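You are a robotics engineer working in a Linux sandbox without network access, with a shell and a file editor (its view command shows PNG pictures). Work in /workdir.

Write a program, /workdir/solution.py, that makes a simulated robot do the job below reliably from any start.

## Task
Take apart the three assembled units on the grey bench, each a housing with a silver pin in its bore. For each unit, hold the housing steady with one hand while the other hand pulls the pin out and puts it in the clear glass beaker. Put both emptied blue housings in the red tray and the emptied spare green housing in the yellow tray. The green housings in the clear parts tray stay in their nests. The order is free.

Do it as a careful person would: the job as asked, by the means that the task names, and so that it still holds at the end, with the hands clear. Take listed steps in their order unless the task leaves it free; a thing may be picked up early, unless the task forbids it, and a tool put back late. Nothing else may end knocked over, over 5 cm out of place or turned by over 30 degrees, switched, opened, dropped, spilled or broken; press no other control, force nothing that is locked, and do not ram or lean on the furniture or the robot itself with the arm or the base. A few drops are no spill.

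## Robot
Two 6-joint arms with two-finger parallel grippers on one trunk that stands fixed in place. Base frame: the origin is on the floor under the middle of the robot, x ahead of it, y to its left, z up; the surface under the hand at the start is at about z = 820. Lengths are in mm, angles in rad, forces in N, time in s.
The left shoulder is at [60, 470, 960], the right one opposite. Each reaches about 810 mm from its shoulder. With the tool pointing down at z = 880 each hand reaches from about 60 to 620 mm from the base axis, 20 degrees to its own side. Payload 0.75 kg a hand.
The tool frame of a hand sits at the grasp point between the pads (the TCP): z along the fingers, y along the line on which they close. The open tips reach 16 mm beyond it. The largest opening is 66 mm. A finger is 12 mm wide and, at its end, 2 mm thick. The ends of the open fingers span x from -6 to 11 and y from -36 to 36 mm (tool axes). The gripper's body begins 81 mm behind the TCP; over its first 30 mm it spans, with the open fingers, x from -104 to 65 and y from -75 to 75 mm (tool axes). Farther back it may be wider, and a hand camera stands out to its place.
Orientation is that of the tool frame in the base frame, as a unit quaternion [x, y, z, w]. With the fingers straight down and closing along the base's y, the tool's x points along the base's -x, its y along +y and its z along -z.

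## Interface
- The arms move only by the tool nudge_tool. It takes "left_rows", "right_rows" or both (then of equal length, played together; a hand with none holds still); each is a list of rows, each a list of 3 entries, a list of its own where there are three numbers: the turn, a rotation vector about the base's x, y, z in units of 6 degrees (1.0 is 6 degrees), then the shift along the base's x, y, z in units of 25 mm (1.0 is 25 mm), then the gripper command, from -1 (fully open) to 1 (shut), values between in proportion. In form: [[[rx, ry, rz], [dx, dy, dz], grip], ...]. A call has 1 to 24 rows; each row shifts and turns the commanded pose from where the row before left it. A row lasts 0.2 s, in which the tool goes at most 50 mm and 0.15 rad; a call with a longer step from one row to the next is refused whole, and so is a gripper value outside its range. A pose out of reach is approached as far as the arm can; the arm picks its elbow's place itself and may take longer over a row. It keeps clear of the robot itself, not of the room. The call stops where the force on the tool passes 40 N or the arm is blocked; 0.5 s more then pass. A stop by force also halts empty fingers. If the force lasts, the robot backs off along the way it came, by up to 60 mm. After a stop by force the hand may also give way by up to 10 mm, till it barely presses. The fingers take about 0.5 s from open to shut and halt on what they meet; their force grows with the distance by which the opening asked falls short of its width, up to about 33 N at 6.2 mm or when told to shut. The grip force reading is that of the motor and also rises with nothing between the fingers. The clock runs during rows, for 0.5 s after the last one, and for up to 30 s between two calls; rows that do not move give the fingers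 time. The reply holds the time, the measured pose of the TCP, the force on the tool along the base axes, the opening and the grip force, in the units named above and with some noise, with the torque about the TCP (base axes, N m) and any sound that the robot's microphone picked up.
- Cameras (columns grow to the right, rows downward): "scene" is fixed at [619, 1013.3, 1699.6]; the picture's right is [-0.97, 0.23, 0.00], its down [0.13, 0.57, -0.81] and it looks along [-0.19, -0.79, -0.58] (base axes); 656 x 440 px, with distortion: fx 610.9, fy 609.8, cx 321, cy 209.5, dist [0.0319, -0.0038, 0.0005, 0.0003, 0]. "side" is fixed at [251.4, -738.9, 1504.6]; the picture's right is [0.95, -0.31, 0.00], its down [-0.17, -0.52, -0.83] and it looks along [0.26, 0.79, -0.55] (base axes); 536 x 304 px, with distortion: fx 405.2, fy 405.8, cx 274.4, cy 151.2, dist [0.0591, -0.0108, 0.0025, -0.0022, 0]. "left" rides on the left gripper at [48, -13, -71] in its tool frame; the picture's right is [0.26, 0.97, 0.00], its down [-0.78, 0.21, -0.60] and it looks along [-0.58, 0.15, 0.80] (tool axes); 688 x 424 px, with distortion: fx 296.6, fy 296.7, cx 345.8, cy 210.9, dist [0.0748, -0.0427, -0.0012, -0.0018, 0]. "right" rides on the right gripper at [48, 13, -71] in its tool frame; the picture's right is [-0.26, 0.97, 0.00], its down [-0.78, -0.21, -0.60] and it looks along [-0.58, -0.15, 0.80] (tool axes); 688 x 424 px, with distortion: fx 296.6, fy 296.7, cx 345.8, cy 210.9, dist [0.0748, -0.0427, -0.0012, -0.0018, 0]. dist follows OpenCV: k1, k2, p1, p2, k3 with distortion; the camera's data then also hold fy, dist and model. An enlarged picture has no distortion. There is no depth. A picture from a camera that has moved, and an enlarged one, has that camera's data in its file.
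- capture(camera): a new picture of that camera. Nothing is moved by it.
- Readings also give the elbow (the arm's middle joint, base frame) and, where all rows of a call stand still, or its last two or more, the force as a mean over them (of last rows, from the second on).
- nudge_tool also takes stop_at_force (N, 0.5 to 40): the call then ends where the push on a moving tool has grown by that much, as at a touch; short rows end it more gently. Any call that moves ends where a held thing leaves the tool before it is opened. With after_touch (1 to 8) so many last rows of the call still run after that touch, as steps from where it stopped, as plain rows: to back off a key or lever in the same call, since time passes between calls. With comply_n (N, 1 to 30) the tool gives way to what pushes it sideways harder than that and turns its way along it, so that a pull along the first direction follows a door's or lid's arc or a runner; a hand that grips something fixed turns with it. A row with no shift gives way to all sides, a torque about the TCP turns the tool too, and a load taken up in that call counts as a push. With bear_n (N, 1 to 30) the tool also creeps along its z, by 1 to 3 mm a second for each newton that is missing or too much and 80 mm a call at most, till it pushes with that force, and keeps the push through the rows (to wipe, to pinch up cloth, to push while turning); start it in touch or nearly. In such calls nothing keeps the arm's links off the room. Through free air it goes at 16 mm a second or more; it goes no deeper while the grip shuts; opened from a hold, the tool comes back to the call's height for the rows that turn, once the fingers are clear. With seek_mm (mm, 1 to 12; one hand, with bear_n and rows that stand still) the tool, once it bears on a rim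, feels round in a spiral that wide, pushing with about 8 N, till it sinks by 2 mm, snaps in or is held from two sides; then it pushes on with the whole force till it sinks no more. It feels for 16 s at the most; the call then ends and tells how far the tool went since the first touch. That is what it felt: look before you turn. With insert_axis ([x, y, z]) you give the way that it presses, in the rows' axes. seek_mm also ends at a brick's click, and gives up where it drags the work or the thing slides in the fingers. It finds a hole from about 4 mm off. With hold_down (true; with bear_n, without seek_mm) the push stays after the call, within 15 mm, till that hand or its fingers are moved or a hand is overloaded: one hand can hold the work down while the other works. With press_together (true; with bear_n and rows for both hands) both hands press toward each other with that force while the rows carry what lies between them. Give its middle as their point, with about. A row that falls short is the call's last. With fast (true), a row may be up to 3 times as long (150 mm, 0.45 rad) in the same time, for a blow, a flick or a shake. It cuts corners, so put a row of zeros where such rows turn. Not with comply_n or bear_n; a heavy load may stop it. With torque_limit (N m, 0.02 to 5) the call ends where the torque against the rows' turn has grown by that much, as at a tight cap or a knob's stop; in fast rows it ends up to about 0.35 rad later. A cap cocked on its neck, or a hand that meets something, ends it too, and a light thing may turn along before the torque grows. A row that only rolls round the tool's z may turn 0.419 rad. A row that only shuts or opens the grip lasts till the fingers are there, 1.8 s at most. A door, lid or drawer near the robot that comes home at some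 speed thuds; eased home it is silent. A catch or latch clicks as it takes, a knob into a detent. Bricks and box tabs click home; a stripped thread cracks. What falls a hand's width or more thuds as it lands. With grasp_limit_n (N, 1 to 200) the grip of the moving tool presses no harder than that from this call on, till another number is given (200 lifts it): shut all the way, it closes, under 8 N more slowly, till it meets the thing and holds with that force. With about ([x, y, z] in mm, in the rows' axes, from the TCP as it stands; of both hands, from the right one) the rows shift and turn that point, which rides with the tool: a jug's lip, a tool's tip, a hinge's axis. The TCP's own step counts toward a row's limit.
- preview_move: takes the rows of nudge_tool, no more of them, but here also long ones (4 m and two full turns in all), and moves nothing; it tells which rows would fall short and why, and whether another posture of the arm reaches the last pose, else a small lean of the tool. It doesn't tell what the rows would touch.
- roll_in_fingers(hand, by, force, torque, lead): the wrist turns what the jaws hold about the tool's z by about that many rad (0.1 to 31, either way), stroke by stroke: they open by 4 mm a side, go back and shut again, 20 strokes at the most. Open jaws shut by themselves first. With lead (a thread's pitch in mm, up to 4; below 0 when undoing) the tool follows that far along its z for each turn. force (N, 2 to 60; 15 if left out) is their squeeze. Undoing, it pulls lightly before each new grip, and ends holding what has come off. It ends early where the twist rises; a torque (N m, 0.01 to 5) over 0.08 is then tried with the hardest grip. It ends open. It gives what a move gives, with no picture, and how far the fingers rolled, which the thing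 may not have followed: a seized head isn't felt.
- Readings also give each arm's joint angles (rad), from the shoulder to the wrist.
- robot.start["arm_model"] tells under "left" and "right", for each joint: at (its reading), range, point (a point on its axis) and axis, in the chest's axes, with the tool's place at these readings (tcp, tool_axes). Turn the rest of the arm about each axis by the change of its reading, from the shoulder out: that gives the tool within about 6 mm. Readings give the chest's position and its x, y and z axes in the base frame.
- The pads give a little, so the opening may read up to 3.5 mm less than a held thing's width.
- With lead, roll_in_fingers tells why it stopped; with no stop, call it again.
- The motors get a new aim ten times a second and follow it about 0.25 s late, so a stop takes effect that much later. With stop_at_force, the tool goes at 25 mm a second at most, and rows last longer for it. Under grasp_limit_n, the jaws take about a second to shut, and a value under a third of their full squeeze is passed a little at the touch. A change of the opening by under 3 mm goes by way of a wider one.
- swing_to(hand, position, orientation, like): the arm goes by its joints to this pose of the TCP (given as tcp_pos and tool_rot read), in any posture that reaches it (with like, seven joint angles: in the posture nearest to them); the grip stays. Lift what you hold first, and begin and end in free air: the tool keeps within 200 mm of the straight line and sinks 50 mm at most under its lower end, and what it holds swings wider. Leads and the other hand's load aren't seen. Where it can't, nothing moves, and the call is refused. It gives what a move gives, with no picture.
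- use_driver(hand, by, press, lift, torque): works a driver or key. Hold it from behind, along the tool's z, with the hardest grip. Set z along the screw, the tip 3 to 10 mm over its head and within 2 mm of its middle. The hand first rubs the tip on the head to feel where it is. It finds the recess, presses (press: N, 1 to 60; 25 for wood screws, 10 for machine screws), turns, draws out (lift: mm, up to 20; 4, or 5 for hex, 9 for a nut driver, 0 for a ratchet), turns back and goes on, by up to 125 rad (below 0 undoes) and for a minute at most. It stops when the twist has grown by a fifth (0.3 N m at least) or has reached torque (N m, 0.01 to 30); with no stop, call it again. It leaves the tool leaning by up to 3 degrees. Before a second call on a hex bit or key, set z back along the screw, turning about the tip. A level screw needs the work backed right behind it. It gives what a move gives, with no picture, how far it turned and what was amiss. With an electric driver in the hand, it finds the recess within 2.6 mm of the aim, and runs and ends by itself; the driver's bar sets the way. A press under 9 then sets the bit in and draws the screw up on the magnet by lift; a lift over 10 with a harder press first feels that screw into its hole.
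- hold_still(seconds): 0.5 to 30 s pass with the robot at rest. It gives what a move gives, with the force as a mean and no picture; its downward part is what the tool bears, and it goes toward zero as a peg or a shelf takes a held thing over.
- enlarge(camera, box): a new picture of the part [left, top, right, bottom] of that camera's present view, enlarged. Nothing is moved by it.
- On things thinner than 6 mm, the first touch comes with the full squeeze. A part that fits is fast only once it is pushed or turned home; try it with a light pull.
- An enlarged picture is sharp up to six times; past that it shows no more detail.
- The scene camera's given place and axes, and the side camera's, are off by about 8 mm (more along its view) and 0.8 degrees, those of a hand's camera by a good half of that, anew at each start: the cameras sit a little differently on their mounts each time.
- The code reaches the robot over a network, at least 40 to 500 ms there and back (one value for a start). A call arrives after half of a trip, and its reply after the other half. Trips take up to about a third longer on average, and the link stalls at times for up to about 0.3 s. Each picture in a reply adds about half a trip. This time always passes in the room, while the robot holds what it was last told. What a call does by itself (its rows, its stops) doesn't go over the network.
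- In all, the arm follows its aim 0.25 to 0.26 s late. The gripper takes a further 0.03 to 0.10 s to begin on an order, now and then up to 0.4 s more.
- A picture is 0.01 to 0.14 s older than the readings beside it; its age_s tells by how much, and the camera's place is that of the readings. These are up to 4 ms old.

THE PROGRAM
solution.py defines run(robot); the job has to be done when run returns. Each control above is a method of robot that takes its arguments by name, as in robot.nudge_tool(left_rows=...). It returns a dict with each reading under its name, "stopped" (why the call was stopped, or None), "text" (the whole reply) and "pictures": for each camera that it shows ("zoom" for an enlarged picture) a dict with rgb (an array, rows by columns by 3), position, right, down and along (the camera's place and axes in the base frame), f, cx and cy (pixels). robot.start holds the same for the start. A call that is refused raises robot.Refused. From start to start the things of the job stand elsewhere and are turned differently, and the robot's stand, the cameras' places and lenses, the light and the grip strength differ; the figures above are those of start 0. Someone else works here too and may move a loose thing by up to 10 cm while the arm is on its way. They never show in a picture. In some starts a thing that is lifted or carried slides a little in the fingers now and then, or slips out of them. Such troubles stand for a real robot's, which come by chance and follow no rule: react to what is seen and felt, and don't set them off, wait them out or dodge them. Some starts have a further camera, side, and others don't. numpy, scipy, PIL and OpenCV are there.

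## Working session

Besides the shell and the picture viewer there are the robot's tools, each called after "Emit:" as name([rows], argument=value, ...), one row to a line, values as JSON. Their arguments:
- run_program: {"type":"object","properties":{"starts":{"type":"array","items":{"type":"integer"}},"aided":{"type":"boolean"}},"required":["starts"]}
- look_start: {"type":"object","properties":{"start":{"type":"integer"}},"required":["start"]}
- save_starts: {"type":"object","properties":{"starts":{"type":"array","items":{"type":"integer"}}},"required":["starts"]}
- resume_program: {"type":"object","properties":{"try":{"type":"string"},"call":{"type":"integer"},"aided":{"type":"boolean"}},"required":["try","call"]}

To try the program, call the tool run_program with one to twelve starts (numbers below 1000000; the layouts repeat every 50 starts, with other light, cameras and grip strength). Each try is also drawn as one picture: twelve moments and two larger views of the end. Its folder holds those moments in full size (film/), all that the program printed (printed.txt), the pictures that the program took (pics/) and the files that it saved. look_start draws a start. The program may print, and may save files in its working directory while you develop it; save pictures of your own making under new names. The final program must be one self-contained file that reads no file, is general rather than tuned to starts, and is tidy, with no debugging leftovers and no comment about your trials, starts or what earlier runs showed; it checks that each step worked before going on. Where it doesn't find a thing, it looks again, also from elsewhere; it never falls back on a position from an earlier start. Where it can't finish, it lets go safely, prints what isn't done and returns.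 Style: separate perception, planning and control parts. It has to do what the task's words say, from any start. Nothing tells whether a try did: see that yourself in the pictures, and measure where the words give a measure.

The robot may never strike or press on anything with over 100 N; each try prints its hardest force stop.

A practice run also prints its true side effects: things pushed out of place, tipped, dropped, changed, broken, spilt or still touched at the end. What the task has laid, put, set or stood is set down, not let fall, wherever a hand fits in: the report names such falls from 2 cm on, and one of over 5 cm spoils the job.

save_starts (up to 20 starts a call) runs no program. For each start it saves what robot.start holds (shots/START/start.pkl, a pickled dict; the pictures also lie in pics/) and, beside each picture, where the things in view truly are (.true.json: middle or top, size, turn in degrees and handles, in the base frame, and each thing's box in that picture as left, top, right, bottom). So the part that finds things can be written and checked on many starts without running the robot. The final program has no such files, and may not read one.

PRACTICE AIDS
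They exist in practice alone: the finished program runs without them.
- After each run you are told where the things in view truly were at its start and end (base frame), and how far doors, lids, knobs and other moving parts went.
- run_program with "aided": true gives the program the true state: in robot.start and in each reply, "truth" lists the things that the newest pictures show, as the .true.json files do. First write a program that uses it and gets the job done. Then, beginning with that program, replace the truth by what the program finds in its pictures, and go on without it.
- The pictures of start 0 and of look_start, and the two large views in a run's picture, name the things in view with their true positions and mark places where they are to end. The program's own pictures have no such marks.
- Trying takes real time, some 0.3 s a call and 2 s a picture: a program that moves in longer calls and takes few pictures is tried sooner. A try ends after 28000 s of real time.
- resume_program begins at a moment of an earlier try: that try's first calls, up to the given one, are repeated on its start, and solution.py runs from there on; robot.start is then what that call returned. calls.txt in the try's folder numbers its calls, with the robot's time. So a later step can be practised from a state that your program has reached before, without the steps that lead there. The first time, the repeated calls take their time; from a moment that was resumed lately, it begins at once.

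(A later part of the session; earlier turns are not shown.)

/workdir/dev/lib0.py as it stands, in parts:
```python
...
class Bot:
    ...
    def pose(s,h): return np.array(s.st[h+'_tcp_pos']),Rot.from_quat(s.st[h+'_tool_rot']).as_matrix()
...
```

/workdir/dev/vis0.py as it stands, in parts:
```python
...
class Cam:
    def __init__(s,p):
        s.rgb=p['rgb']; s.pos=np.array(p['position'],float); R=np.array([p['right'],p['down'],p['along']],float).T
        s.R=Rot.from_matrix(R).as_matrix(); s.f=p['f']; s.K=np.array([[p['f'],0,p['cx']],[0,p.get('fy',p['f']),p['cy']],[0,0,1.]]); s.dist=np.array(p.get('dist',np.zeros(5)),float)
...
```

```bash
mkdir -p /workdir/src; cd /workdir; cat > src/a_head.py <<'E'
"""Take apart three pin-and-housing units with two arms.

One hand holds a housing by its flange while the other draws the pin and stands it in the
beaker; the emptied housing then goes to the tray for its colour. Lengths are in mm and angles
in degrees. The world frame is the robot's base frame with the bench top at z = BENCH.
"""
import itertools
from dataclasses import dataclass, field

import cv2
import numpy as np
from scipy import ndimage
from scipy.spatial import ConvexHull, cKDTree
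from scipy.spatial.transform import Rotation

# ======================================================================================
# Dimensions and geometry
# ======================================================================================

BENCH = 820.0
UP = np.array([0.0, 0.0, 1.0])
WORK_AREA = ((200.0, 830.0), (-420.0, 420.0))

FLANGE_LENGTH, FLANGE_WIDTH, FLANGE_HEIGHT, FLANGE_REACH = 58.0, 48.0, 4.7, 34.5
BOSS_RADIUS = {"blue": 18.1, "green": 20.0}
BOSS_HEIGHT = {"blue": 23.0, "green": 20.0}
BORE_RADIUS = 13.8
PIN_RADIUS = 12.5
PIN_LENGTH = {"blue": 57.0, "green": 48.0}
TRAY_WIDTH, TRAY_LENGTH, TRAY_HEIGHT, TRAY_FLOOR, TRAY_TAPER = 125.0, 190.0, 35.0, 2.5, 5.5
TRAY_FOR = {"blue": "red", "green": "yellow"}
BEAKER_RIM, BEAKER_HEIGHT, BEAKER_BORE, BEAKER_FLOOR, BEAKER_RING = 34.6, 94.0, 33.0, 3.5, 24.0

SIDES = {"left": 1, "right": -1}
FULL_OPENING = 66.0
TIPS = np.array([3.7, 0.0, 16.4])  # the middle between the fingers' ends, in the tool frame


def turn(vector):
    """The rotation matrix of a rotation vector in degrees."""
    return cv2.Rodrigues(np.radians(np.asarray(vector, float)))[0]


def turn_between(start, end):
    """The rotation vector, in degrees and world axes, that takes one orientation to another."""
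    return Rotation.from_matrix(end @ start.T).as_rotvec(degrees=True)


def wrap(angle, period=360.0):
    return (angle + period / 2) % period - period / 2


def bearing(vector):
    return float(np.degrees(np.arctan2(vector[1], vector[0])))


def along(heading):
    return np.array([np.cos(np.radians(heading)), np.sin(np.radians(heading)), 0.0])


def angle_between(a, b):
    return float(np.degrees(np.arctan2(np.linalg.norm(np.cross(a, b)), np.dot(a, b))))


@dataclass(frozen=True)
class Pose:
    """A rigid placement: origin p, axes in the columns of R."""
    p: np.ndarray
    R: np.ndarray

    def place(self, points):
        return np.asarray(points) @ self.R.T + self.p

    def local(self, points):
        return (np.asarray(points) - self.p) @ self.R

    def __matmul__(self, other):
        return Pose(self.place(other.p), self.R @ other.R)

    def inverse(self):
        return Pose(-self.p @ self.R, self.R.T)

    def shifted(self, by):
        return Pose(self.p + by, self.R)

    def varied(self, change, pivot=None):
        """Turned by change[:3] about the pivot (its own origin if none), shifted by change[3:]."""
        pivot = self.p if pivot is None else pivot
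        rotation = turn(change[:3])
        return Pose(pivot + rotation @ (self.p - pivot) + change[3:], rotation @ self.R)

    def toward(self, other, share):
        return Pose(self.p + share * (other.p - self.p),
                    turn(share * turn_between(self.R, other.R)) @ self.R)

    @property
    def yaw(self):
        return bearing(self.R[:, 0])


def standing(x, y, yaw=0.0, z=BENCH):
    return Pose(np.array([x, y, z], float), turn([0, 0, yaw]))


def circle(radius, z=0.0, count=28):
    angles = np.arange(count) * 2 * np.pi / count
    return np.c_[radius * np.cos(angles), radius * np.sin(angles), np.full(count, z)]


def cylinder(radius, low, high):
    return np.vstack([circle(radius * 1.003, low), circle(radius * 1.003, high)])


def rounded_rectangle(size_x, size_y, radius, z):
    corners = []
    for quarter, (sx, sy) in enumerate(((1, 1), (-1, 1), (-1, -1), (1, -1))):
        angles = np.linspace(0, np.pi / 2, 5) + quarter * np.pi / 2
        corners.append(np.c_[sx * (size_x / 2 - radius) + radius * np.cos(angles),
                             sy * (size_y / 2 - radius) + radius * np.sin(angles), np.full(5, z)])
    return np.vstack(corners)


def box(xs, ys, zs):
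    return np.array(list(itertools.product(xs, ys, zs)), float)


def solid_parts(colour):
    """The convex parts of the housing or tray of this colour, in its own frame."""
    if colour in TRAY_FOR:
        flange = [rounded_rectangle(FLANGE_LENGTH, FLANGE_WIDTH, 8, z) for z in (0, FLANGE_HEIGHT)]
        return [np.vstack(flange), cylinder(BOSS_RADIUS[colour], FLANGE_HEIGHT, BOSS_HEIGHT[colour])]
    foot = rounded_rectangle(TRAY_WIDTH - 2 * TRAY_TAPER, TRAY_LENGTH - 2 * TRAY_TAPER, 14, 0)
    rim = [rounded_rectangle(TRAY_WIDTH, TRAY_LENGTH, 12, z) for z in (TRAY_HEIGHT - 1, TRAY_HEIGHT)]
    return [np.vstack([foot] + rim)]


SOLIDS = {colour: solid_parts(colour) for colour in ("blue", "green", "red", "yellow")}


def solve(terms, spread, scales, start=None, rounds=5):
    """Robust least squares with a zero-mean Gaussian prior of the given spread.

    Each term is (residuals, matrix): residuals(matrix @ x) gives misfits in units of their noise.
    Neighbouring points of an outline are not independent, so a term counts as 30 points at most.
    """
    prior = 1 / np.asarray(spread, float) ** 2
    x = np.zeros(len(prior)) if start is None else np.array(start, float)
    for scale in scales:
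        for _ in range(rounds):
            normal, slope = np.diag(prior), prior * x
            for residuals, matrix in terms:
                own = matrix @ x
                misfit = residuals(own)
                jacobian = np.array([residuals(own + 1e-3 * step) - misfit
                                     for step in np.eye(len(own))]).T @ matrix / 1e-3
                weight = min(1, 30 / len(misfit)) / max(1, scale / 4) ** 2 / (1 + (misfit / scale) ** 2)
                normal += jacobian.T @ (jacobian * weight[:, None])
                slope = slope + jacobian.T @ (weight * misfit)
            step = np.linalg.solve(normal, -slope)
            x += step
            if np.abs(step).max() < 0.02 * scale:
                break
    return x


E
cat > src/b_perc.py <<'E'
# ======================================================================================
# Perception
# ======================================================================================

class View:
    """A white-balanced picture and the pose of the camera that took it."""

    def __init__(self, picture):
        self.image = white_balanced(picture["rgb"])
        self.f = picture["f"]
        self.lens = np.array([[self.f, 0, picture["cx"]],
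                              [0, picture.get("fy", self.f), picture["cy"]], [0, 0, 1.0]])
        self.distortion = np.array(picture.get("dist", np.zeros(5)), float)
        axes = np.array([picture["right"], picture["down"], picture["along"]], float).T
        self.pose = Pose(np.array(picture["position"], float), Rotation.from_matrix(axes).as_matrix())
        self.size = np.array(self.image.shape[1::-1])
        brightest = self.image.max(2)
        black = (brightest < 88) & (brightest - self.image.min(2) < 8 + 0.15 * brightest)
        self.robot = ndimage.binary_opening(black, np.ones((7, 7)))  # the robot is nearly black
        self.near_robot = ndimage.binary_dilation(self.robot, iterations=4)

    def pixels(self, points, pose=None):
        """Where world points appear; those behind the camera or far outside its field at -1e4."""
        local = (pose or self.pose).local(points)
        flat = local[..., :2] / np.maximum(local[..., 2:], 1e-3)
        x, y = flat[..., 0], flat[..., 1]
        square = x * x + y * y
        k1, k2, p1, p2, k3 = self.distortion
        radial = 1 + square * (k1 + square * (k2 + square * k3))
        bent = np.stack([x * radial + 2 * p1 * x * y + p2 * (square + 2 * x * x),
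                         y * radial + p1 * (square + 2 * y * y) + 2 * p2 * x * y], -1)
        return np.where(square[..., None] < 2.2, bent * np.diag(self.lens)[:2] + self.lens[:2, 2], -1e4)

    def flatten(self, pixels):
        """Pixels as undistorted coordinates on the plane one unit before the camera."""
        pixels = np.asarray(pixels, float).reshape(-1, 1, 2)
        return cv2.undistortPoints(pixels, self.lens, self.distortion).reshape(-1, 2)

    def rays(self, pixels):
        flat = self.flatten(pixels)
        return np.c_[flat, np.ones(len(flat))] @ self.pose.R.T

    def on_level(self, pixels, z):
        """Where the rays of these pixels meet the level z."""
        rays = self.rays(pixels)
        return self.pose.p + rays * ((z - self.pose.p[2]) / np.minimum(rays[:, 2:], -1e-3))

    def scale_at(self, point):
        """Pixels per mm at a world point."""
        return self.f / max(self.pose.local(point)[2], 1.0)

    def shows(self, pixels):
        """Which of these pixels lie in the picture and are not hidden by the robot."""
        inside = ((pixels > 1) & (pixels < self.size - 2)).all(-1)
        return inside & (sample(self.near_robot, pixels) < 0.5)


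def white_balanced(rgb):
    """The picture scaled so that its grey parts, mostly the bench, are (150, 150, 150)."""
    image = np.asarray(rgb, np.float32)
    few = image[::4, ::4].reshape(-1, 3)
    high, low = few.max(1), few.min(1)
    grey = few[(high > 75) & (high < 240) & (high - low < 0.33 * high)]
    return image * (150 / np.median(grey, 0)) if len(grey) > 100 else image


def sample(picture, pixels):
    """Bilinear values of a one-channel picture; zero outside it."""
    return ndimage.map_coordinates(picture, [pixels[..., 1], pixels[..., 0]], np.float32, order=1)


def colour_score(image, colour):
    """Positive on things of this colour; it passes zero at their edge."""
    red, green, blue = np.moveaxis(image, -1, 0)
    if colour == "blue":
        return blue - 1.3 * np.maximum(red, green) - 8
    if colour == "green":
        return np.minimum(green - 1.45 * red - 12, 3 * (green - blue) + 10)
    if colour == "red":
        return red - 1.5 * np.maximum(green, blue) - 8
    return np.minimum(red, 1.15 * green) - 1.6 * blue - 8


def edge_of(mask, score):
    """The sub-pixel points on the mask's border at which the score passes zero."""
    points = []
    for dy, dx in ((1, 0), (0, 1)):
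        height, width = mask.shape[0] - dy, mask.shape[1] - dx
        first, second = score[:height, :width], score[dy:, dx:]
        y, x = np.nonzero((mask[:height, :width] != mask[dy:, dx:]) & (first * second < 0))
        share = first[y, x] / (first[y, x] - second[y, x])
        points.append(np.c_[x + dx * share, y + dy * share])
    return np.vstack(points)


def thinned(points, count):
    return points[np.linspace(0, len(points) - 1, min(count, len(points))).astype(int)]


def silhouette(points):
    """The convex outline of points in a camera's frame, on the plane one unit before it."""
    flat = points[:, :2] / np.maximum(points[:, 2:], 5.0)
    return flat[cv2.convexHull((flat * 1000).astype(np.float32), returnPoints=False).ravel()]


def outside_by(outline, points):
    """The signed distance of points from a convex outline."""
    edges = np.roll(outline, -1, 0) - outline
    normals = edges[:, ::-1] * [1, -1] / np.maximum(np.hypot(*edges.T), 1e-12)[:, None]
    return (points @ normals.T - (normals * outline).sum(1)).max(1)


# ---- Housings and trays: coloured blobs, fitted with their models' silhouettes ----

@dataclass
class Blob:
    colour: str
    middle: np.ndarray
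    area: int
    edge: np.ndarray  # flattened coordinates, without the stretches that the robot hides


def find_blobs(view, colour):
    score = colour_score(view.image, colour)
    labels, _ = ndimage.label(ndimage.binary_closing(score > 0, border_value=0) | (score > 0))
    blobs = []
    for label, window in enumerate(ndimage.find_objects(labels), 1):
        window = tuple(slice(max(0, span.start - 2), span.stop + 2) for span in window)
        mask = labels[window] == label
        if mask.sum() < 60:
            continue
        mask = ndimage.binary_fill_holes(mask)
        corner = np.array([window[1].start, window[0].start])
        edge = edge_of(mask, score[window]) + corner
        edge = edge[view.shows(edge)]
        if len(edge) >= 24:
            middle = np.argwhere(mask).mean(0)[::-1] + corner
            blobs.append(Blob(colour, middle, int(mask.sum()), view.flatten(thinned(edge, 130))))
    return blobs


def outline_misfit(colour, with_pin, pose, edge):
    """How far edge points lie outside the coloured region of a thing posed in the camera's frame."""
    def distance(part):
        return outside_by(silhouette(pose.place(part)), edge)

    misfit = np.min([distance(part) for part in SOLIDS[colour]], 0)
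    if with_pin:
        pin = np.maximum(distance(PIN_BODY[colour]), distance(ABOVE_BORE[colour]))
        misfit = np.maximum(misfit, -pin)
    return misfit


PIN_BODY = {colour: cylinder(PIN_RADIUS, 0, PIN_LENGTH[colour]) for colour in TRAY_FOR}
ABOVE_BORE = {colour: cylinder(BORE_RADIUS, BOSS_HEIGHT[colour], PIN_LENGTH[colour] + 5)
              for colour in TRAY_FOR}


@dataclass
class Sighting:
    """A housing or tray as one view shows it."""
    view: View
    blob: Blob
    with_pin: bool
    pose: Pose
    noise: float  # of an edge point, in flattened coordinates

    def misfit(self, pose=None, camera=None):
        relative = (camera or self.view.pose).inverse() @ (pose or self.pose)
        return outline_misfit(self.blob.colour, self.with_pin, relative, self.blob.edge) / self.noise

    def refine(self, spread, scales, rounds=5):
        start = self.pose
        term = (lambda change: self.misfit(start.varied(change)), np.eye(6))
        self.pose = start.varied(solve([term], spread, scales, rounds=rounds))
        return self

    @property
    def agreement(self):
        """From 0 to 1: how much of the blob's edge lies on the model's outline."""
        return float(np.mean(1 / (1 + (self.misfit() / 2) ** 2)))

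    @property
    def coverage(self):
        """The share of the model's whole outline that the blob's edge confirms."""
        relative = self.view.pose.inverse() @ self.pose
        outline = silhouette(relative.place(np.vstack(SOLIDS[self.blob.colour])))
        offsets = self.blob.edge[np.abs(self.misfit()) < 3] - outline.mean(0)
        offsets = offsets @ np.linalg.inv(np.linalg.cholesky(np.cov(outline.T))).T
        return len(set(np.floor(np.arctan2(*offsets.T) / np.pi * 8))) / 16


def fit_blob(view, blob, with_pin, doubt, level=BENCH, guess=None):
    """The best upright fit to a blob; doubt is the camera's uncertainty in (degrees, mm)."""
    is_tray = blob.colour not in TRAY_FOR
    x, y, _ = view.on_level(blob.middle, level + (22 if is_tray else 8))[0]
    starts = [standing(x, y, yaw, level) for yaw in (0, 45, 90, 135)]
    if guess is not None:
        starts = [guess, standing(x, y, guess.yaw, level)]
    distance = np.linalg.norm(starts[0].p - view.pose.p)
    noise = max(0.4 / view.f, 0.17 / distance)
    size = (60 if is_tray else 20) / distance / noise
    spread = [doubt[0], doubt[0], 90, 150, 150, np.hypot(doubt[1], distance * np.radians(doubt[0]) / 2)]
    rough = [Sighting(view, blob, with_pin, start, noise) for start in starts]
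    for sighting in rough:
        sighting.refine([1e-3, 1e-3, 90, 150, 150, 1e-3], (size, size / 4), rounds=3)
    best = min(rough, key=lambda sighting: np.abs(sighting.misfit()).mean())
    return best.refine(spread, (max(size / 4, 6), 4, 1.5))


def in_work_area(point):
    return all(low < value < high for value, (low, high) in zip(point, WORK_AREA))


def plausible_blobs(view, colour):
    """The blobs of a colour whose place and size suit a housing or tray on the bench."""
    full = FLANGE_LENGTH * FLANGE_WIDTH if colour in TRAY_FOR else TRAY_WIDTH * TRAY_LENGTH
    blobs = []
    for blob in find_blobs(view, colour):
        place = view.on_level(blob.middle, BENCH + 10)[0]
        if in_work_area(place) and 0.1 < blob.area / view.scale_at(place) ** 2 / full < 2.6:
            blobs.append(blob)
    return blobs


def sight_all(view, colour, doubt, with_pin):
    """The housings or trays of a colour that a view shows well, best first."""
    fits = [fit_blob(view, blob, with_pin, doubt) for blob in plausible_blobs(view, colour)]
    good = [fit for fit in fits if fit.agreement > 0.6 and fit.coverage > 0.45]
    return sorted(good, key=lambda fit: -fit.agreement * fit.coverage)


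# ---- The hand cameras' true place on the hands, from the fingers in their pictures ----

def finger_end(sign):
    """The last 35 mm of a fully open finger, in the tool frame."""
    half = FULL_OPENING / 2
    return np.vstack([box((-1.3, 8.7), sign * (half + np.array([0, 1.65])), [TIPS[2]]),
                      box((-13.2, 16.1), sign * (half + np.array([3.1, 15.9])), [TIPS[2] - 35])])


def fit_mount(views, nominal):
    """The camera's pose in the tool frame, and how well it fits, from views with open fingers.

    The fingers stay put while the background changes, so the brightest of several views shows them
    on a light ground.
    """
    view = views[0]
    score = 95 - np.max([other.image.max(2) for other in views], 0)
    labels, _ = ndimage.label(ndimage.binary_opening(score > 0, iterations=2))
    large = np.bincount(labels.ravel()) > 6000
    large[0] = False
    mask = ndimage.binary_dilation(large[labels], iterations=3) & (score > 0)
    edge = edge_of(ndimage.binary_fill_holes(mask), score)
    fingers, tips = [], []
    for sign in (-1, 1):
        end, root = view.pixels(finger_end(sign).reshape(2, 4, 3).mean(1), nominal)
        near = edge[np.linalg.norm(edge - end, axis=1) < 80]
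        if len(near) < 40:
            return nominal, 0.0
        tip = near[np.argmax(near @ (end - root))]
        tips.append((finger_end(sign)[:4].mean(0), tip))
        fingers.append((finger_end(sign),
                        view.flatten(thinned(edge[np.linalg.norm(edge - tip, axis=1) < 90], 150))))

    def tip_misfit(change):
        return np.concatenate([view.pixels(point, nominal.varied(change)) - tip for point, tip in tips]) / 4

    def misfit(change):
        camera = nominal.varied(change)
        return np.concatenate([outside_by(silhouette(camera.local(finger)), points)
                               for finger, points in fingers]) * view.f / 0.3

    spread = [0.3] * 3 + [3.5] * 3
    change = solve([(tip_misfit, np.eye(6))], spread, (10,))
    change = solve([(misfit, np.eye(6))], spread, (20, 6, 2), change, rounds=8)
    return nominal.varied(change), float(np.mean(np.abs(misfit(change)) < 2))


E
cat > dev/t_perc.py <<'E'
exec(open('src/a_head.py').read()+open('src/b_perc.py').read())
import pickle,json,sys,time
np.set_printoptions(precision=1,suppress=True,linewidth=200)
KIND={'bearing housing':'blue','spare bearing housing':'green','reject tray':'red','hold tray':'yellow'}
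for s in eval(sys.argv[1]):
    S=pickle.load(open(f'shots/{s}/start.pkl','rb')); T=json.load(open(f'shots/{s}/pics/000_scene.true.json'))['things']
    line=f'{s}'; t0=time.time()
    for cam,p in S['pictures'].items():
        v=View(p); line+=f'\n   {cam:5s}'
        if cam in SIDES:
            tool=Pose(np.array(S[cam+'_tcp_pos']),Rotation.from_quat(S[cam+'_tool_rot']).as_matrix()); nom=tool.inverse()@v.pose
            m,q=fit_mount([v],nom); v.pose=tool@m; line+=f' mount{m.p-nom.p} {q:.2f}'
        for col in ('blue','green','red','yellow'):
            for f in sight_all(v,col,(3,8) if cam in SIDES else (0.6,8),col in TRAY_FOR):
                d=min([np.linalg.norm(f.pose.p[:2]-t['centre'][:2]) for t in T if KIND.get(t['name'])==col and t['centre'][2]<850] or [-1])
                line+=f' {col[0]}:{d:.0f}({f.agreement:.2f},{f.coverage:.1f},z{f.pose.p[2]-820:.0f})'
    print(line,f'{time.time()-t0:.1f}s')
E
python3 dev/t_perc.py "[0,1,4,9,14,17,25,26,28]"
```

```text
0
   scene b:41(0.69,0.9,z-30) b:39(0.67,0.8,z-26) g:27(0.64,0.8,z-18) r:16(0.87,0.9,z-10) y:9(0.69,0.8,z-3)
   right mount[ 1.8  1.4 -4. ] 0.88 b:10(0.94,0.9,z-5) b:19(0.92,0.9,z-2) g:28(0.71,0.9,z1) r:28(0.90,0.9,z-7)
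   left  mount[ 4.  -2.2 -5.3] 0.66 b:33(0.90,0.9,z-7) b:25(0.93,0.8,z0) y:19(0.86,0.8,z16)
   side  b:26(0.94,0.9,z-19) b:19(0.94,0.8,z-15) g:17(0.80,0.8,z-6) r:20(0.83,0.8,z-8) y:21(0.93,1.0,z-6) 3.7s
1
   scene b:23(0.92,0.9,z-15) b:27(0.92,0.8,z-18) g:403(0.89,1.0,z52) g:400(0.88,1.0,z51) g:413(0.81,0.9,z37) g:19(0.66,0.7,z-10) r:16(0.84,1.0,z-0) y:14(0.92,0.9,z1)
   right mount[-2.4 -0.6 -1.6] 0.77 b:24(0.92,0.9,z-9) b:25(0.96,0.9,z-10) g:25(0.84,0.9,z-3) g:490(0.64,0.9,z-30) r:27(0.92,0.9,z-27)
   left  mount[-3.2 -0.1 -5.8] 0.44 b:6(0.97,0.9,z5) b:11(0.96,0.8,z7) y:25(0.87,1.0,z4)
   side  b:20(0.88,0.9,z-14) b:23(0.88,0.9,z-16) g:408(0.90,1.0,z38) g:398(0.90,1.0,z36) g:404(0.83,0.9,z23) g:21(0.75,0.8,z-5) r:8(0.95,0.8,z5) y:9(0.87,1.0,z7) 4.3s
4
   scene b:30(0.88,0.9,z-40) b:27(0.69,0.8,z-38) g:20(0.73,0.8,z-28) r:14(0.80,0.8,z-10) y:25(0.82,1.0,z-36)
   right mount[-2.6  0.5  6.6] 0.76 b:16(0.95,0.9,z-0) b:15(0.96,0.6,z-1) r:17(0.91,1.0,z13)
   left  mount[ 0.8 -4.1  0.8] 0.86 b:10(0.89,0.9,z-7) g:10(0.70,0.9,z1) y:21(0.90,1.0,z5)
   side  b:11(0.93,0.9,z-14) b:12(0.86,0.8,z-11) g:10(0.76,0.8,z-7) r:14(0.77,1.0,z8) y:14(0.87,1.0,z9) 3.3s
9
   scene b:14(0.90,0.8,z-19) b:11(0.71,0.7,z-14) g:420(0.68,0.9,z48) g:419(0.70,0.8,z35) g:410(0.68,0.8,z31) g:10(0.60,0.8,z-12) g:299(0.62,0.6,z-5) r:14(0.94,0.8,z4) y:9(0.82,1.0,z-4)
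   right mount[-2.8  3.1  3.8] 0.76 b:16(0.94,0.9,z-4) b:14(0.86,0.9,z-6) g:13(0.83,0.9,z-8) r:16(0.94,1.0,z-8)
   left  mount[-8.   1.8  1.6] 0.57 b:5(0.94,0.8,z3) b:7(0.98,0.8,z-1) g:9(0.67,0.8,z-0) g:337(0.63,0.7,z-16) y:6(0.88,0.9,z-8)
   side  b:7(0.88,0.9,z-8) b:17(0.86,0.9,z-17) g:437(0.83,0.8,z42) g:4(0.75,0.8,z6) g:435(0.79,0.7,z40) g:458(0.70,0.7,z26) r:6(0.87,1.0,z8) y:5(0.78,1.0,z6) 5.2s
14
   scene b:33(0.90,0.9,z-13) b:32(0.90,0.9,z-11) g:401(0.79,0.9,z72) g:410(0.70,0.9,z66) g:28(0.64,0.9,z-7) r:14(0.90,0.9,z5) y:14(0.92,0.9,z14)
   right mount[ 3.5 -3.9 -7.7] 0.27 b:31(0.96,0.9,z-4) b:23(0.97,0.7,z0) g:19(0.73,0.8,z11) r:41(0.76,0.9,z-12)
   left  mount[ 4.9 -0.8 -9.3] 0.77 b:27(0.95,0.9,z5) g:22(0.66,0.8,z-1) y:28(0.67,0.9,z-1)
   side  b:34(0.95,0.9,z-11) b:26(0.96,0.8,z-7) g:20(0.80,0.8,z-2) r:28(0.91,1.0,z-1) y:22(0.73,0.9,z-4) 4.5s
17
   scene b:39(0.88,0.9,z-32) b:18(0.66,0.7,z-13) g:412(0.77,0.9,z31) g:426(0.76,0.9,z26) g:409(0.72,0.9,z24) g:32(0.69,0.8,z-23) r:4(0.85,0.8,z-4) y:13(0.79,0.9,z-6)
   right mount[ 2.8 -0.1 -0.4] 0.56 b:22(0.97,0.9,z3) b:33(0.95,0.6,z4) g:44(0.83,0.9,z0) r:28(0.97,0.9,z25)
   left  mount[2.6 1.2 3.4] 0.84 b:5(0.93,0.9,z-4) b:9(0.91,0.9,z-6) y:9(0.73,0.9,z-2)
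   side  b:25(0.93,0.9,z-19) b:22(0.91,0.8,z-19) g:21(0.82,0.8,z-11) r:17(0.91,0.9,z-11) y:19(0.73,0.9,z-5) 3.3s
25
   scene b:15(0.94,0.9,z-14) b:19(0.92,0.9,z-20) g:15(0.69,0.8,z-13) g:414(0.65,0.6,z47) r:14(0.88,0.9,z-16) y:12(0.80,0.9,z-12)
   right mount[0.1 3.4 1.6] 0.53 b:8(0.95,0.9,z-0) b:10(0.97,0.8,z0) g:10(0.79,0.9,z4) r:9(0.93,1.0,z8)
   left  mount[2.6 0.2 1.8] 0.72 b:12(0.92,0.9,z0) b:8(0.97,0.5,z2) g:7(0.68,0.9,z3) y:7(0.89,1.0,z3)
   side  b:12(0.94,0.9,z-6) b:9(0.96,0.9,z-3) g:8(0.77,0.9,z-1) g:298(0.61,0.9,z-9) r:18(0.88,1.0,z-4) y:18(0.86,1.0,z-10) 3.9s
26
   scene b:57(0.71,0.8,z-25) g:400(0.70,0.9,z46) g:421(0.69,0.9,z44) g:61(0.75,0.7,z-11) g:407(0.65,0.6,z22) r:26(0.92,0.9,z15) y:40(0.74,0.9,z11)
   right mount[  5.3   1.5 -10.8] 0.41 b:32(0.94,0.9,z14) b:34(0.84,0.9,z25) g:35(0.90,0.6,z35) r:34(0.92,1.0,z9)
   left  mount[ 6.8  1.4 -1.6] 0.77 b:11(0.88,0.9,z-3) g:4(0.69,0.8,z-1) y:6(0.92,1.0,z-11)
   side  b:25(0.93,0.9,z-10) b:29(0.91,0.9,z-10) g:19(0.79,0.8,z-3) r:21(0.85,1.0,z-1) y:24(0.97,0.9,z-12) 3.5s
28
   scene b:7(0.77,0.9,z-17) b:3(0.71,0.8,z-18) g:19(0.76,0.9,z-1) g:285(0.65,0.9,z-3) g:449(0.65,0.9,z31) g:437(0.68,0.6,z26) r:20(0.91,1.0,z1) y:21(0.88,0.9,z3)
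   right mount[  5.5  10.3 -18.6] 0.31 b:12(0.93,1.0,z13) r:18(0.94,0.7,z4)
   left  mount[ 0.7 -3.9  4.7] 0.98 b:1(0.95,0.9,z-3) b:4(0.94,0.8,z-7) g:5(0.65,0.9,z0) g:363(0.63,0.5,z-16) y:14(0.89,1.0,z2)
   side  b:15(0.95,0.9,z-7) b:15(0.92,0.9,z-11) g:10(0.69,0.8,z1) r:13(0.96,1.0,z-4) y:10(0.88,0.8,z6) 3.8s
```

```bash
cd /workdir; ls; ls src dev runs; cat src/a_head.py
```

```text
dev
lay.py
pics
runs
shots
solution.py
src
start0
dev:
cat.py
e1.py
e2.py
e3.py
e4.py
err.py
err0.py
err2.py
err_1.pkl
f0.png
f1.png
fing.py
gmodel.py
jo.py
lib0.py
m.png
m1.png
m2.png
m3.png
mos.py
ov.py
s_blue0.png
s_blue1.png
s_green0.png
s_green1.png
shape.py
srv0.py
srv1.py
t0.png
t1.png
t2.png
t3.png
t4.png
t5.png
t_perc.py
tray.py
two.py
vis0.py

runs:
003_start11
004_start4
005_start11
006_start1
007_start12

src:
a_head.py
b_perc.py
"""Take apart three pin-and-housing units with two arms.

One hand holds a housing by its flange while the other draws the pin and stands it in the
beaker; the emptied housing then goes to the tray for its colour. Lengths are in mm and angles
in degrees. The world frame is the robot's base frame with the bench top at z = BENCH.
"""
import itertools
from dataclasses import dataclass, field

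import cv2
import numpy as np
from scipy import ndimage
from scipy.spatial import ConvexHull, cKDTree
from scipy.spatial.transform import Rotation

# ======================================================================================
# Dimensions and geometry
# ======================================================================================

BENCH = 820.0
UP = np.array([0.0, 0.0, 1.0])
WORK_AREA = ((200.0, 830.0), (-420.0, 420.0))

FLANGE_LENGTH, FLANGE_WIDTH, FLANGE_HEIGHT, FLANGE_REACH = 58.0, 48.0, 4.7, 34.5
BOSS_RADIUS = {"blue": 18.1, "green": 20.0}
BOSS_HEIGHT = {"blue": 23.0, "green": 20.0}
BORE_RADIUS = 13.8
PIN_RADIUS = 12.5
PIN_LENGTH = {"blue": 57.0, "green": 48.0}
TRAY_WIDTH, TRAY_LENGTH, TRAY_HEIGHT, TRAY_FLOOR, TRAY_TAPER = 125.0, 190.0, 35.0, 2.5, 5.5
TRAY_FOR = {"blue": "red", "green": "yellow"}
BEAKER_RIM, BEAKER_HEIGHT, BEAKER_BORE, BEAKER_FLOOR, BEAKER_RING = 34.6, 94.0, 33.0, 3.5, 24.0

SIDES = {"left": 1, "right": -1}
FULL_OPENING = 66.0
TIPS = np.array([3.7, 0.0, 16.4])  # the middle between the fingers' ends, in the tool frame


def turn(vector):
    """The rotation matrix of a rotation vector in degrees."""
    return cv2.Rodrigues(np.radians(np.asarray(vector, float)))[0]


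def turn_between(start, end):
    """The rotation vector, in degrees and world axes, that takes one orientation to another."""
    return Rotation.from_matrix(end @ start.T).as_rotvec(degrees=True)


def wrap(angle, period=360.0):
    return (angle + period / 2) % period - period / 2


def bearing(vector):
    return float(np.degrees(np.arctan2(vector[1], vector[0])))


def along(heading):
    return np.array([np.cos(np.radians(heading)), np.sin(np.radians(heading)), 0.0])


def angle_between(a, b):
    return float(np.degrees(np.arctan2(np.linalg.norm(np.cross(a, b)), np.dot(a, b))))


@dataclass(frozen=True)
class Pose:
    """A rigid placement: origin p, axes in the columns of R."""
    p: np.ndarray
    R: np.ndarray

    def place(self, points):
        return np.asarray(points) @ self.R.T + self.p

    def local(self, points):
        return (np.asarray(points) - self.p) @ self.R

    def __matmul__(self, other):
        return Pose(self.place(other.p), self.R @ other.R)

    def inverse(self):
        return Pose(-self.p @ self.R, self.R.T)

    def shifted(self, by):
        return Pose(self.p + by, self.R)

    def varied(self, change, pivot=None):
        """Turned by change[:3] about the pivot (its own origin if none), shifted by change[3:]."""
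        pivot = self.p if pivot is None else pivot
        rotation = turn(change[:3])
        return Pose(pivot + rotation @ (self.p - pivot) + change[3:], rotation @ self.R)

    def toward(self, other, share):
        return Pose(self.p + share * (other.p - self.p),
                    turn(share * turn_between(self.R, other.R)) @ self.R)

    @property
    def yaw(self):
        return bearing(self.R[:, 0])


def standing(x, y, yaw=0.0, z=BENCH):
    return Pose(np.array([x, y, z], float), turn([0, 0, yaw]))


def circle(radius, z=0.0, count=28):
    angles = np.arange(count) * 2 * np.pi / count
    return np.c_[radius * np.cos(angles), radius * np.sin(angles), np.full(count, z)]


def cylinder(radius, low, high):
    return np.vstack([circle(radius * 1.003, low), circle(radius * 1.003, high)])


def rounded_rectangle(size_x, size_y, radius, z):
    corners = []
    for quarter, (sx, sy) in enumerate(((1, 1), (-1, 1), (-1, -1), (1, -1))):
        angles = np.linspace(0, np.pi / 2, 5) + quarter * np.pi / 2
        corners.append(np.c_[sx * (size_x / 2 - radius) + radius * np.cos(angles),
                             sy * (size_y / 2 - radius) + radius * np.sin(angles), np.full(5, z)])
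    return np.vstack(corners)


def box(xs, ys, zs):
    return np.array(list(itertools.product(xs, ys, zs)), float)


def solid_parts(colour):
    """The convex parts of the housing or tray of this colour, in its own frame."""
    if colour in TRAY_FOR:
        flange = [rounded_rectangle(FLANGE_LENGTH, FLANGE_WIDTH, 8, z) for z in (0, FLANGE_HEIGHT)]
        return [np.vstack(flange), cylinder(BOSS_RADIUS[colour], FLANGE_HEIGHT, BOSS_HEIGHT[colour])]
    foot = rounded_rectangle(TRAY_WIDTH - 2 * TRAY_TAPER, TRAY_LENGTH - 2 * TRAY_TAPER, 14, 0)
    rim = [rounded_rectangle(TRAY_WIDTH, TRAY_LENGTH, 12, z) for z in (TRAY_HEIGHT - 1, TRAY_HEIGHT)]
    return [np.vstack([foot] + rim)]


SOLIDS = {colour: solid_parts(colour) for colour in ("blue", "green", "red", "yellow")}


def solve(terms, spread, scales, start=None, rounds=5):
    """Robust least squares with a zero-mean Gaussian prior of the given spread.

    Each term is (residuals, matrix): residuals(matrix @ x) gives misfits in units of their noise.
    Neighbouring points of an outline are not independent, so a term counts as 30 points at most.
    """
    prior = 1 / np.asarray(spread, float) ** 2
    x = np.zeros(len(prior)) if start is None else np.array(start, float)
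    for scale in scales:
        for _ in range(rounds):
            normal, slope = np.diag(prior), prior * x
            for residuals, matrix in terms:
                own = matrix @ x
                misfit = residuals(own)
                jacobian = np.array([residuals(own + 1e-3 * step) - misfit
                                     for step in np.eye(len(own))]).T @ matrix / 1e-3
                weight = min(1, 30 / len(misfit)) / max(1, scale / 4) ** 2 / (1 + (misfit / scale) ** 2)
                normal += jacobian.T @ (jacobian * weight[:, None])
                slope = slope + jacobian.T @ (weight * misfit)
            step = np.linalg.solve(normal, -slope)
            x += step
            if np.abs(step).max() < 0.02 * scale:
                break
    return x
```

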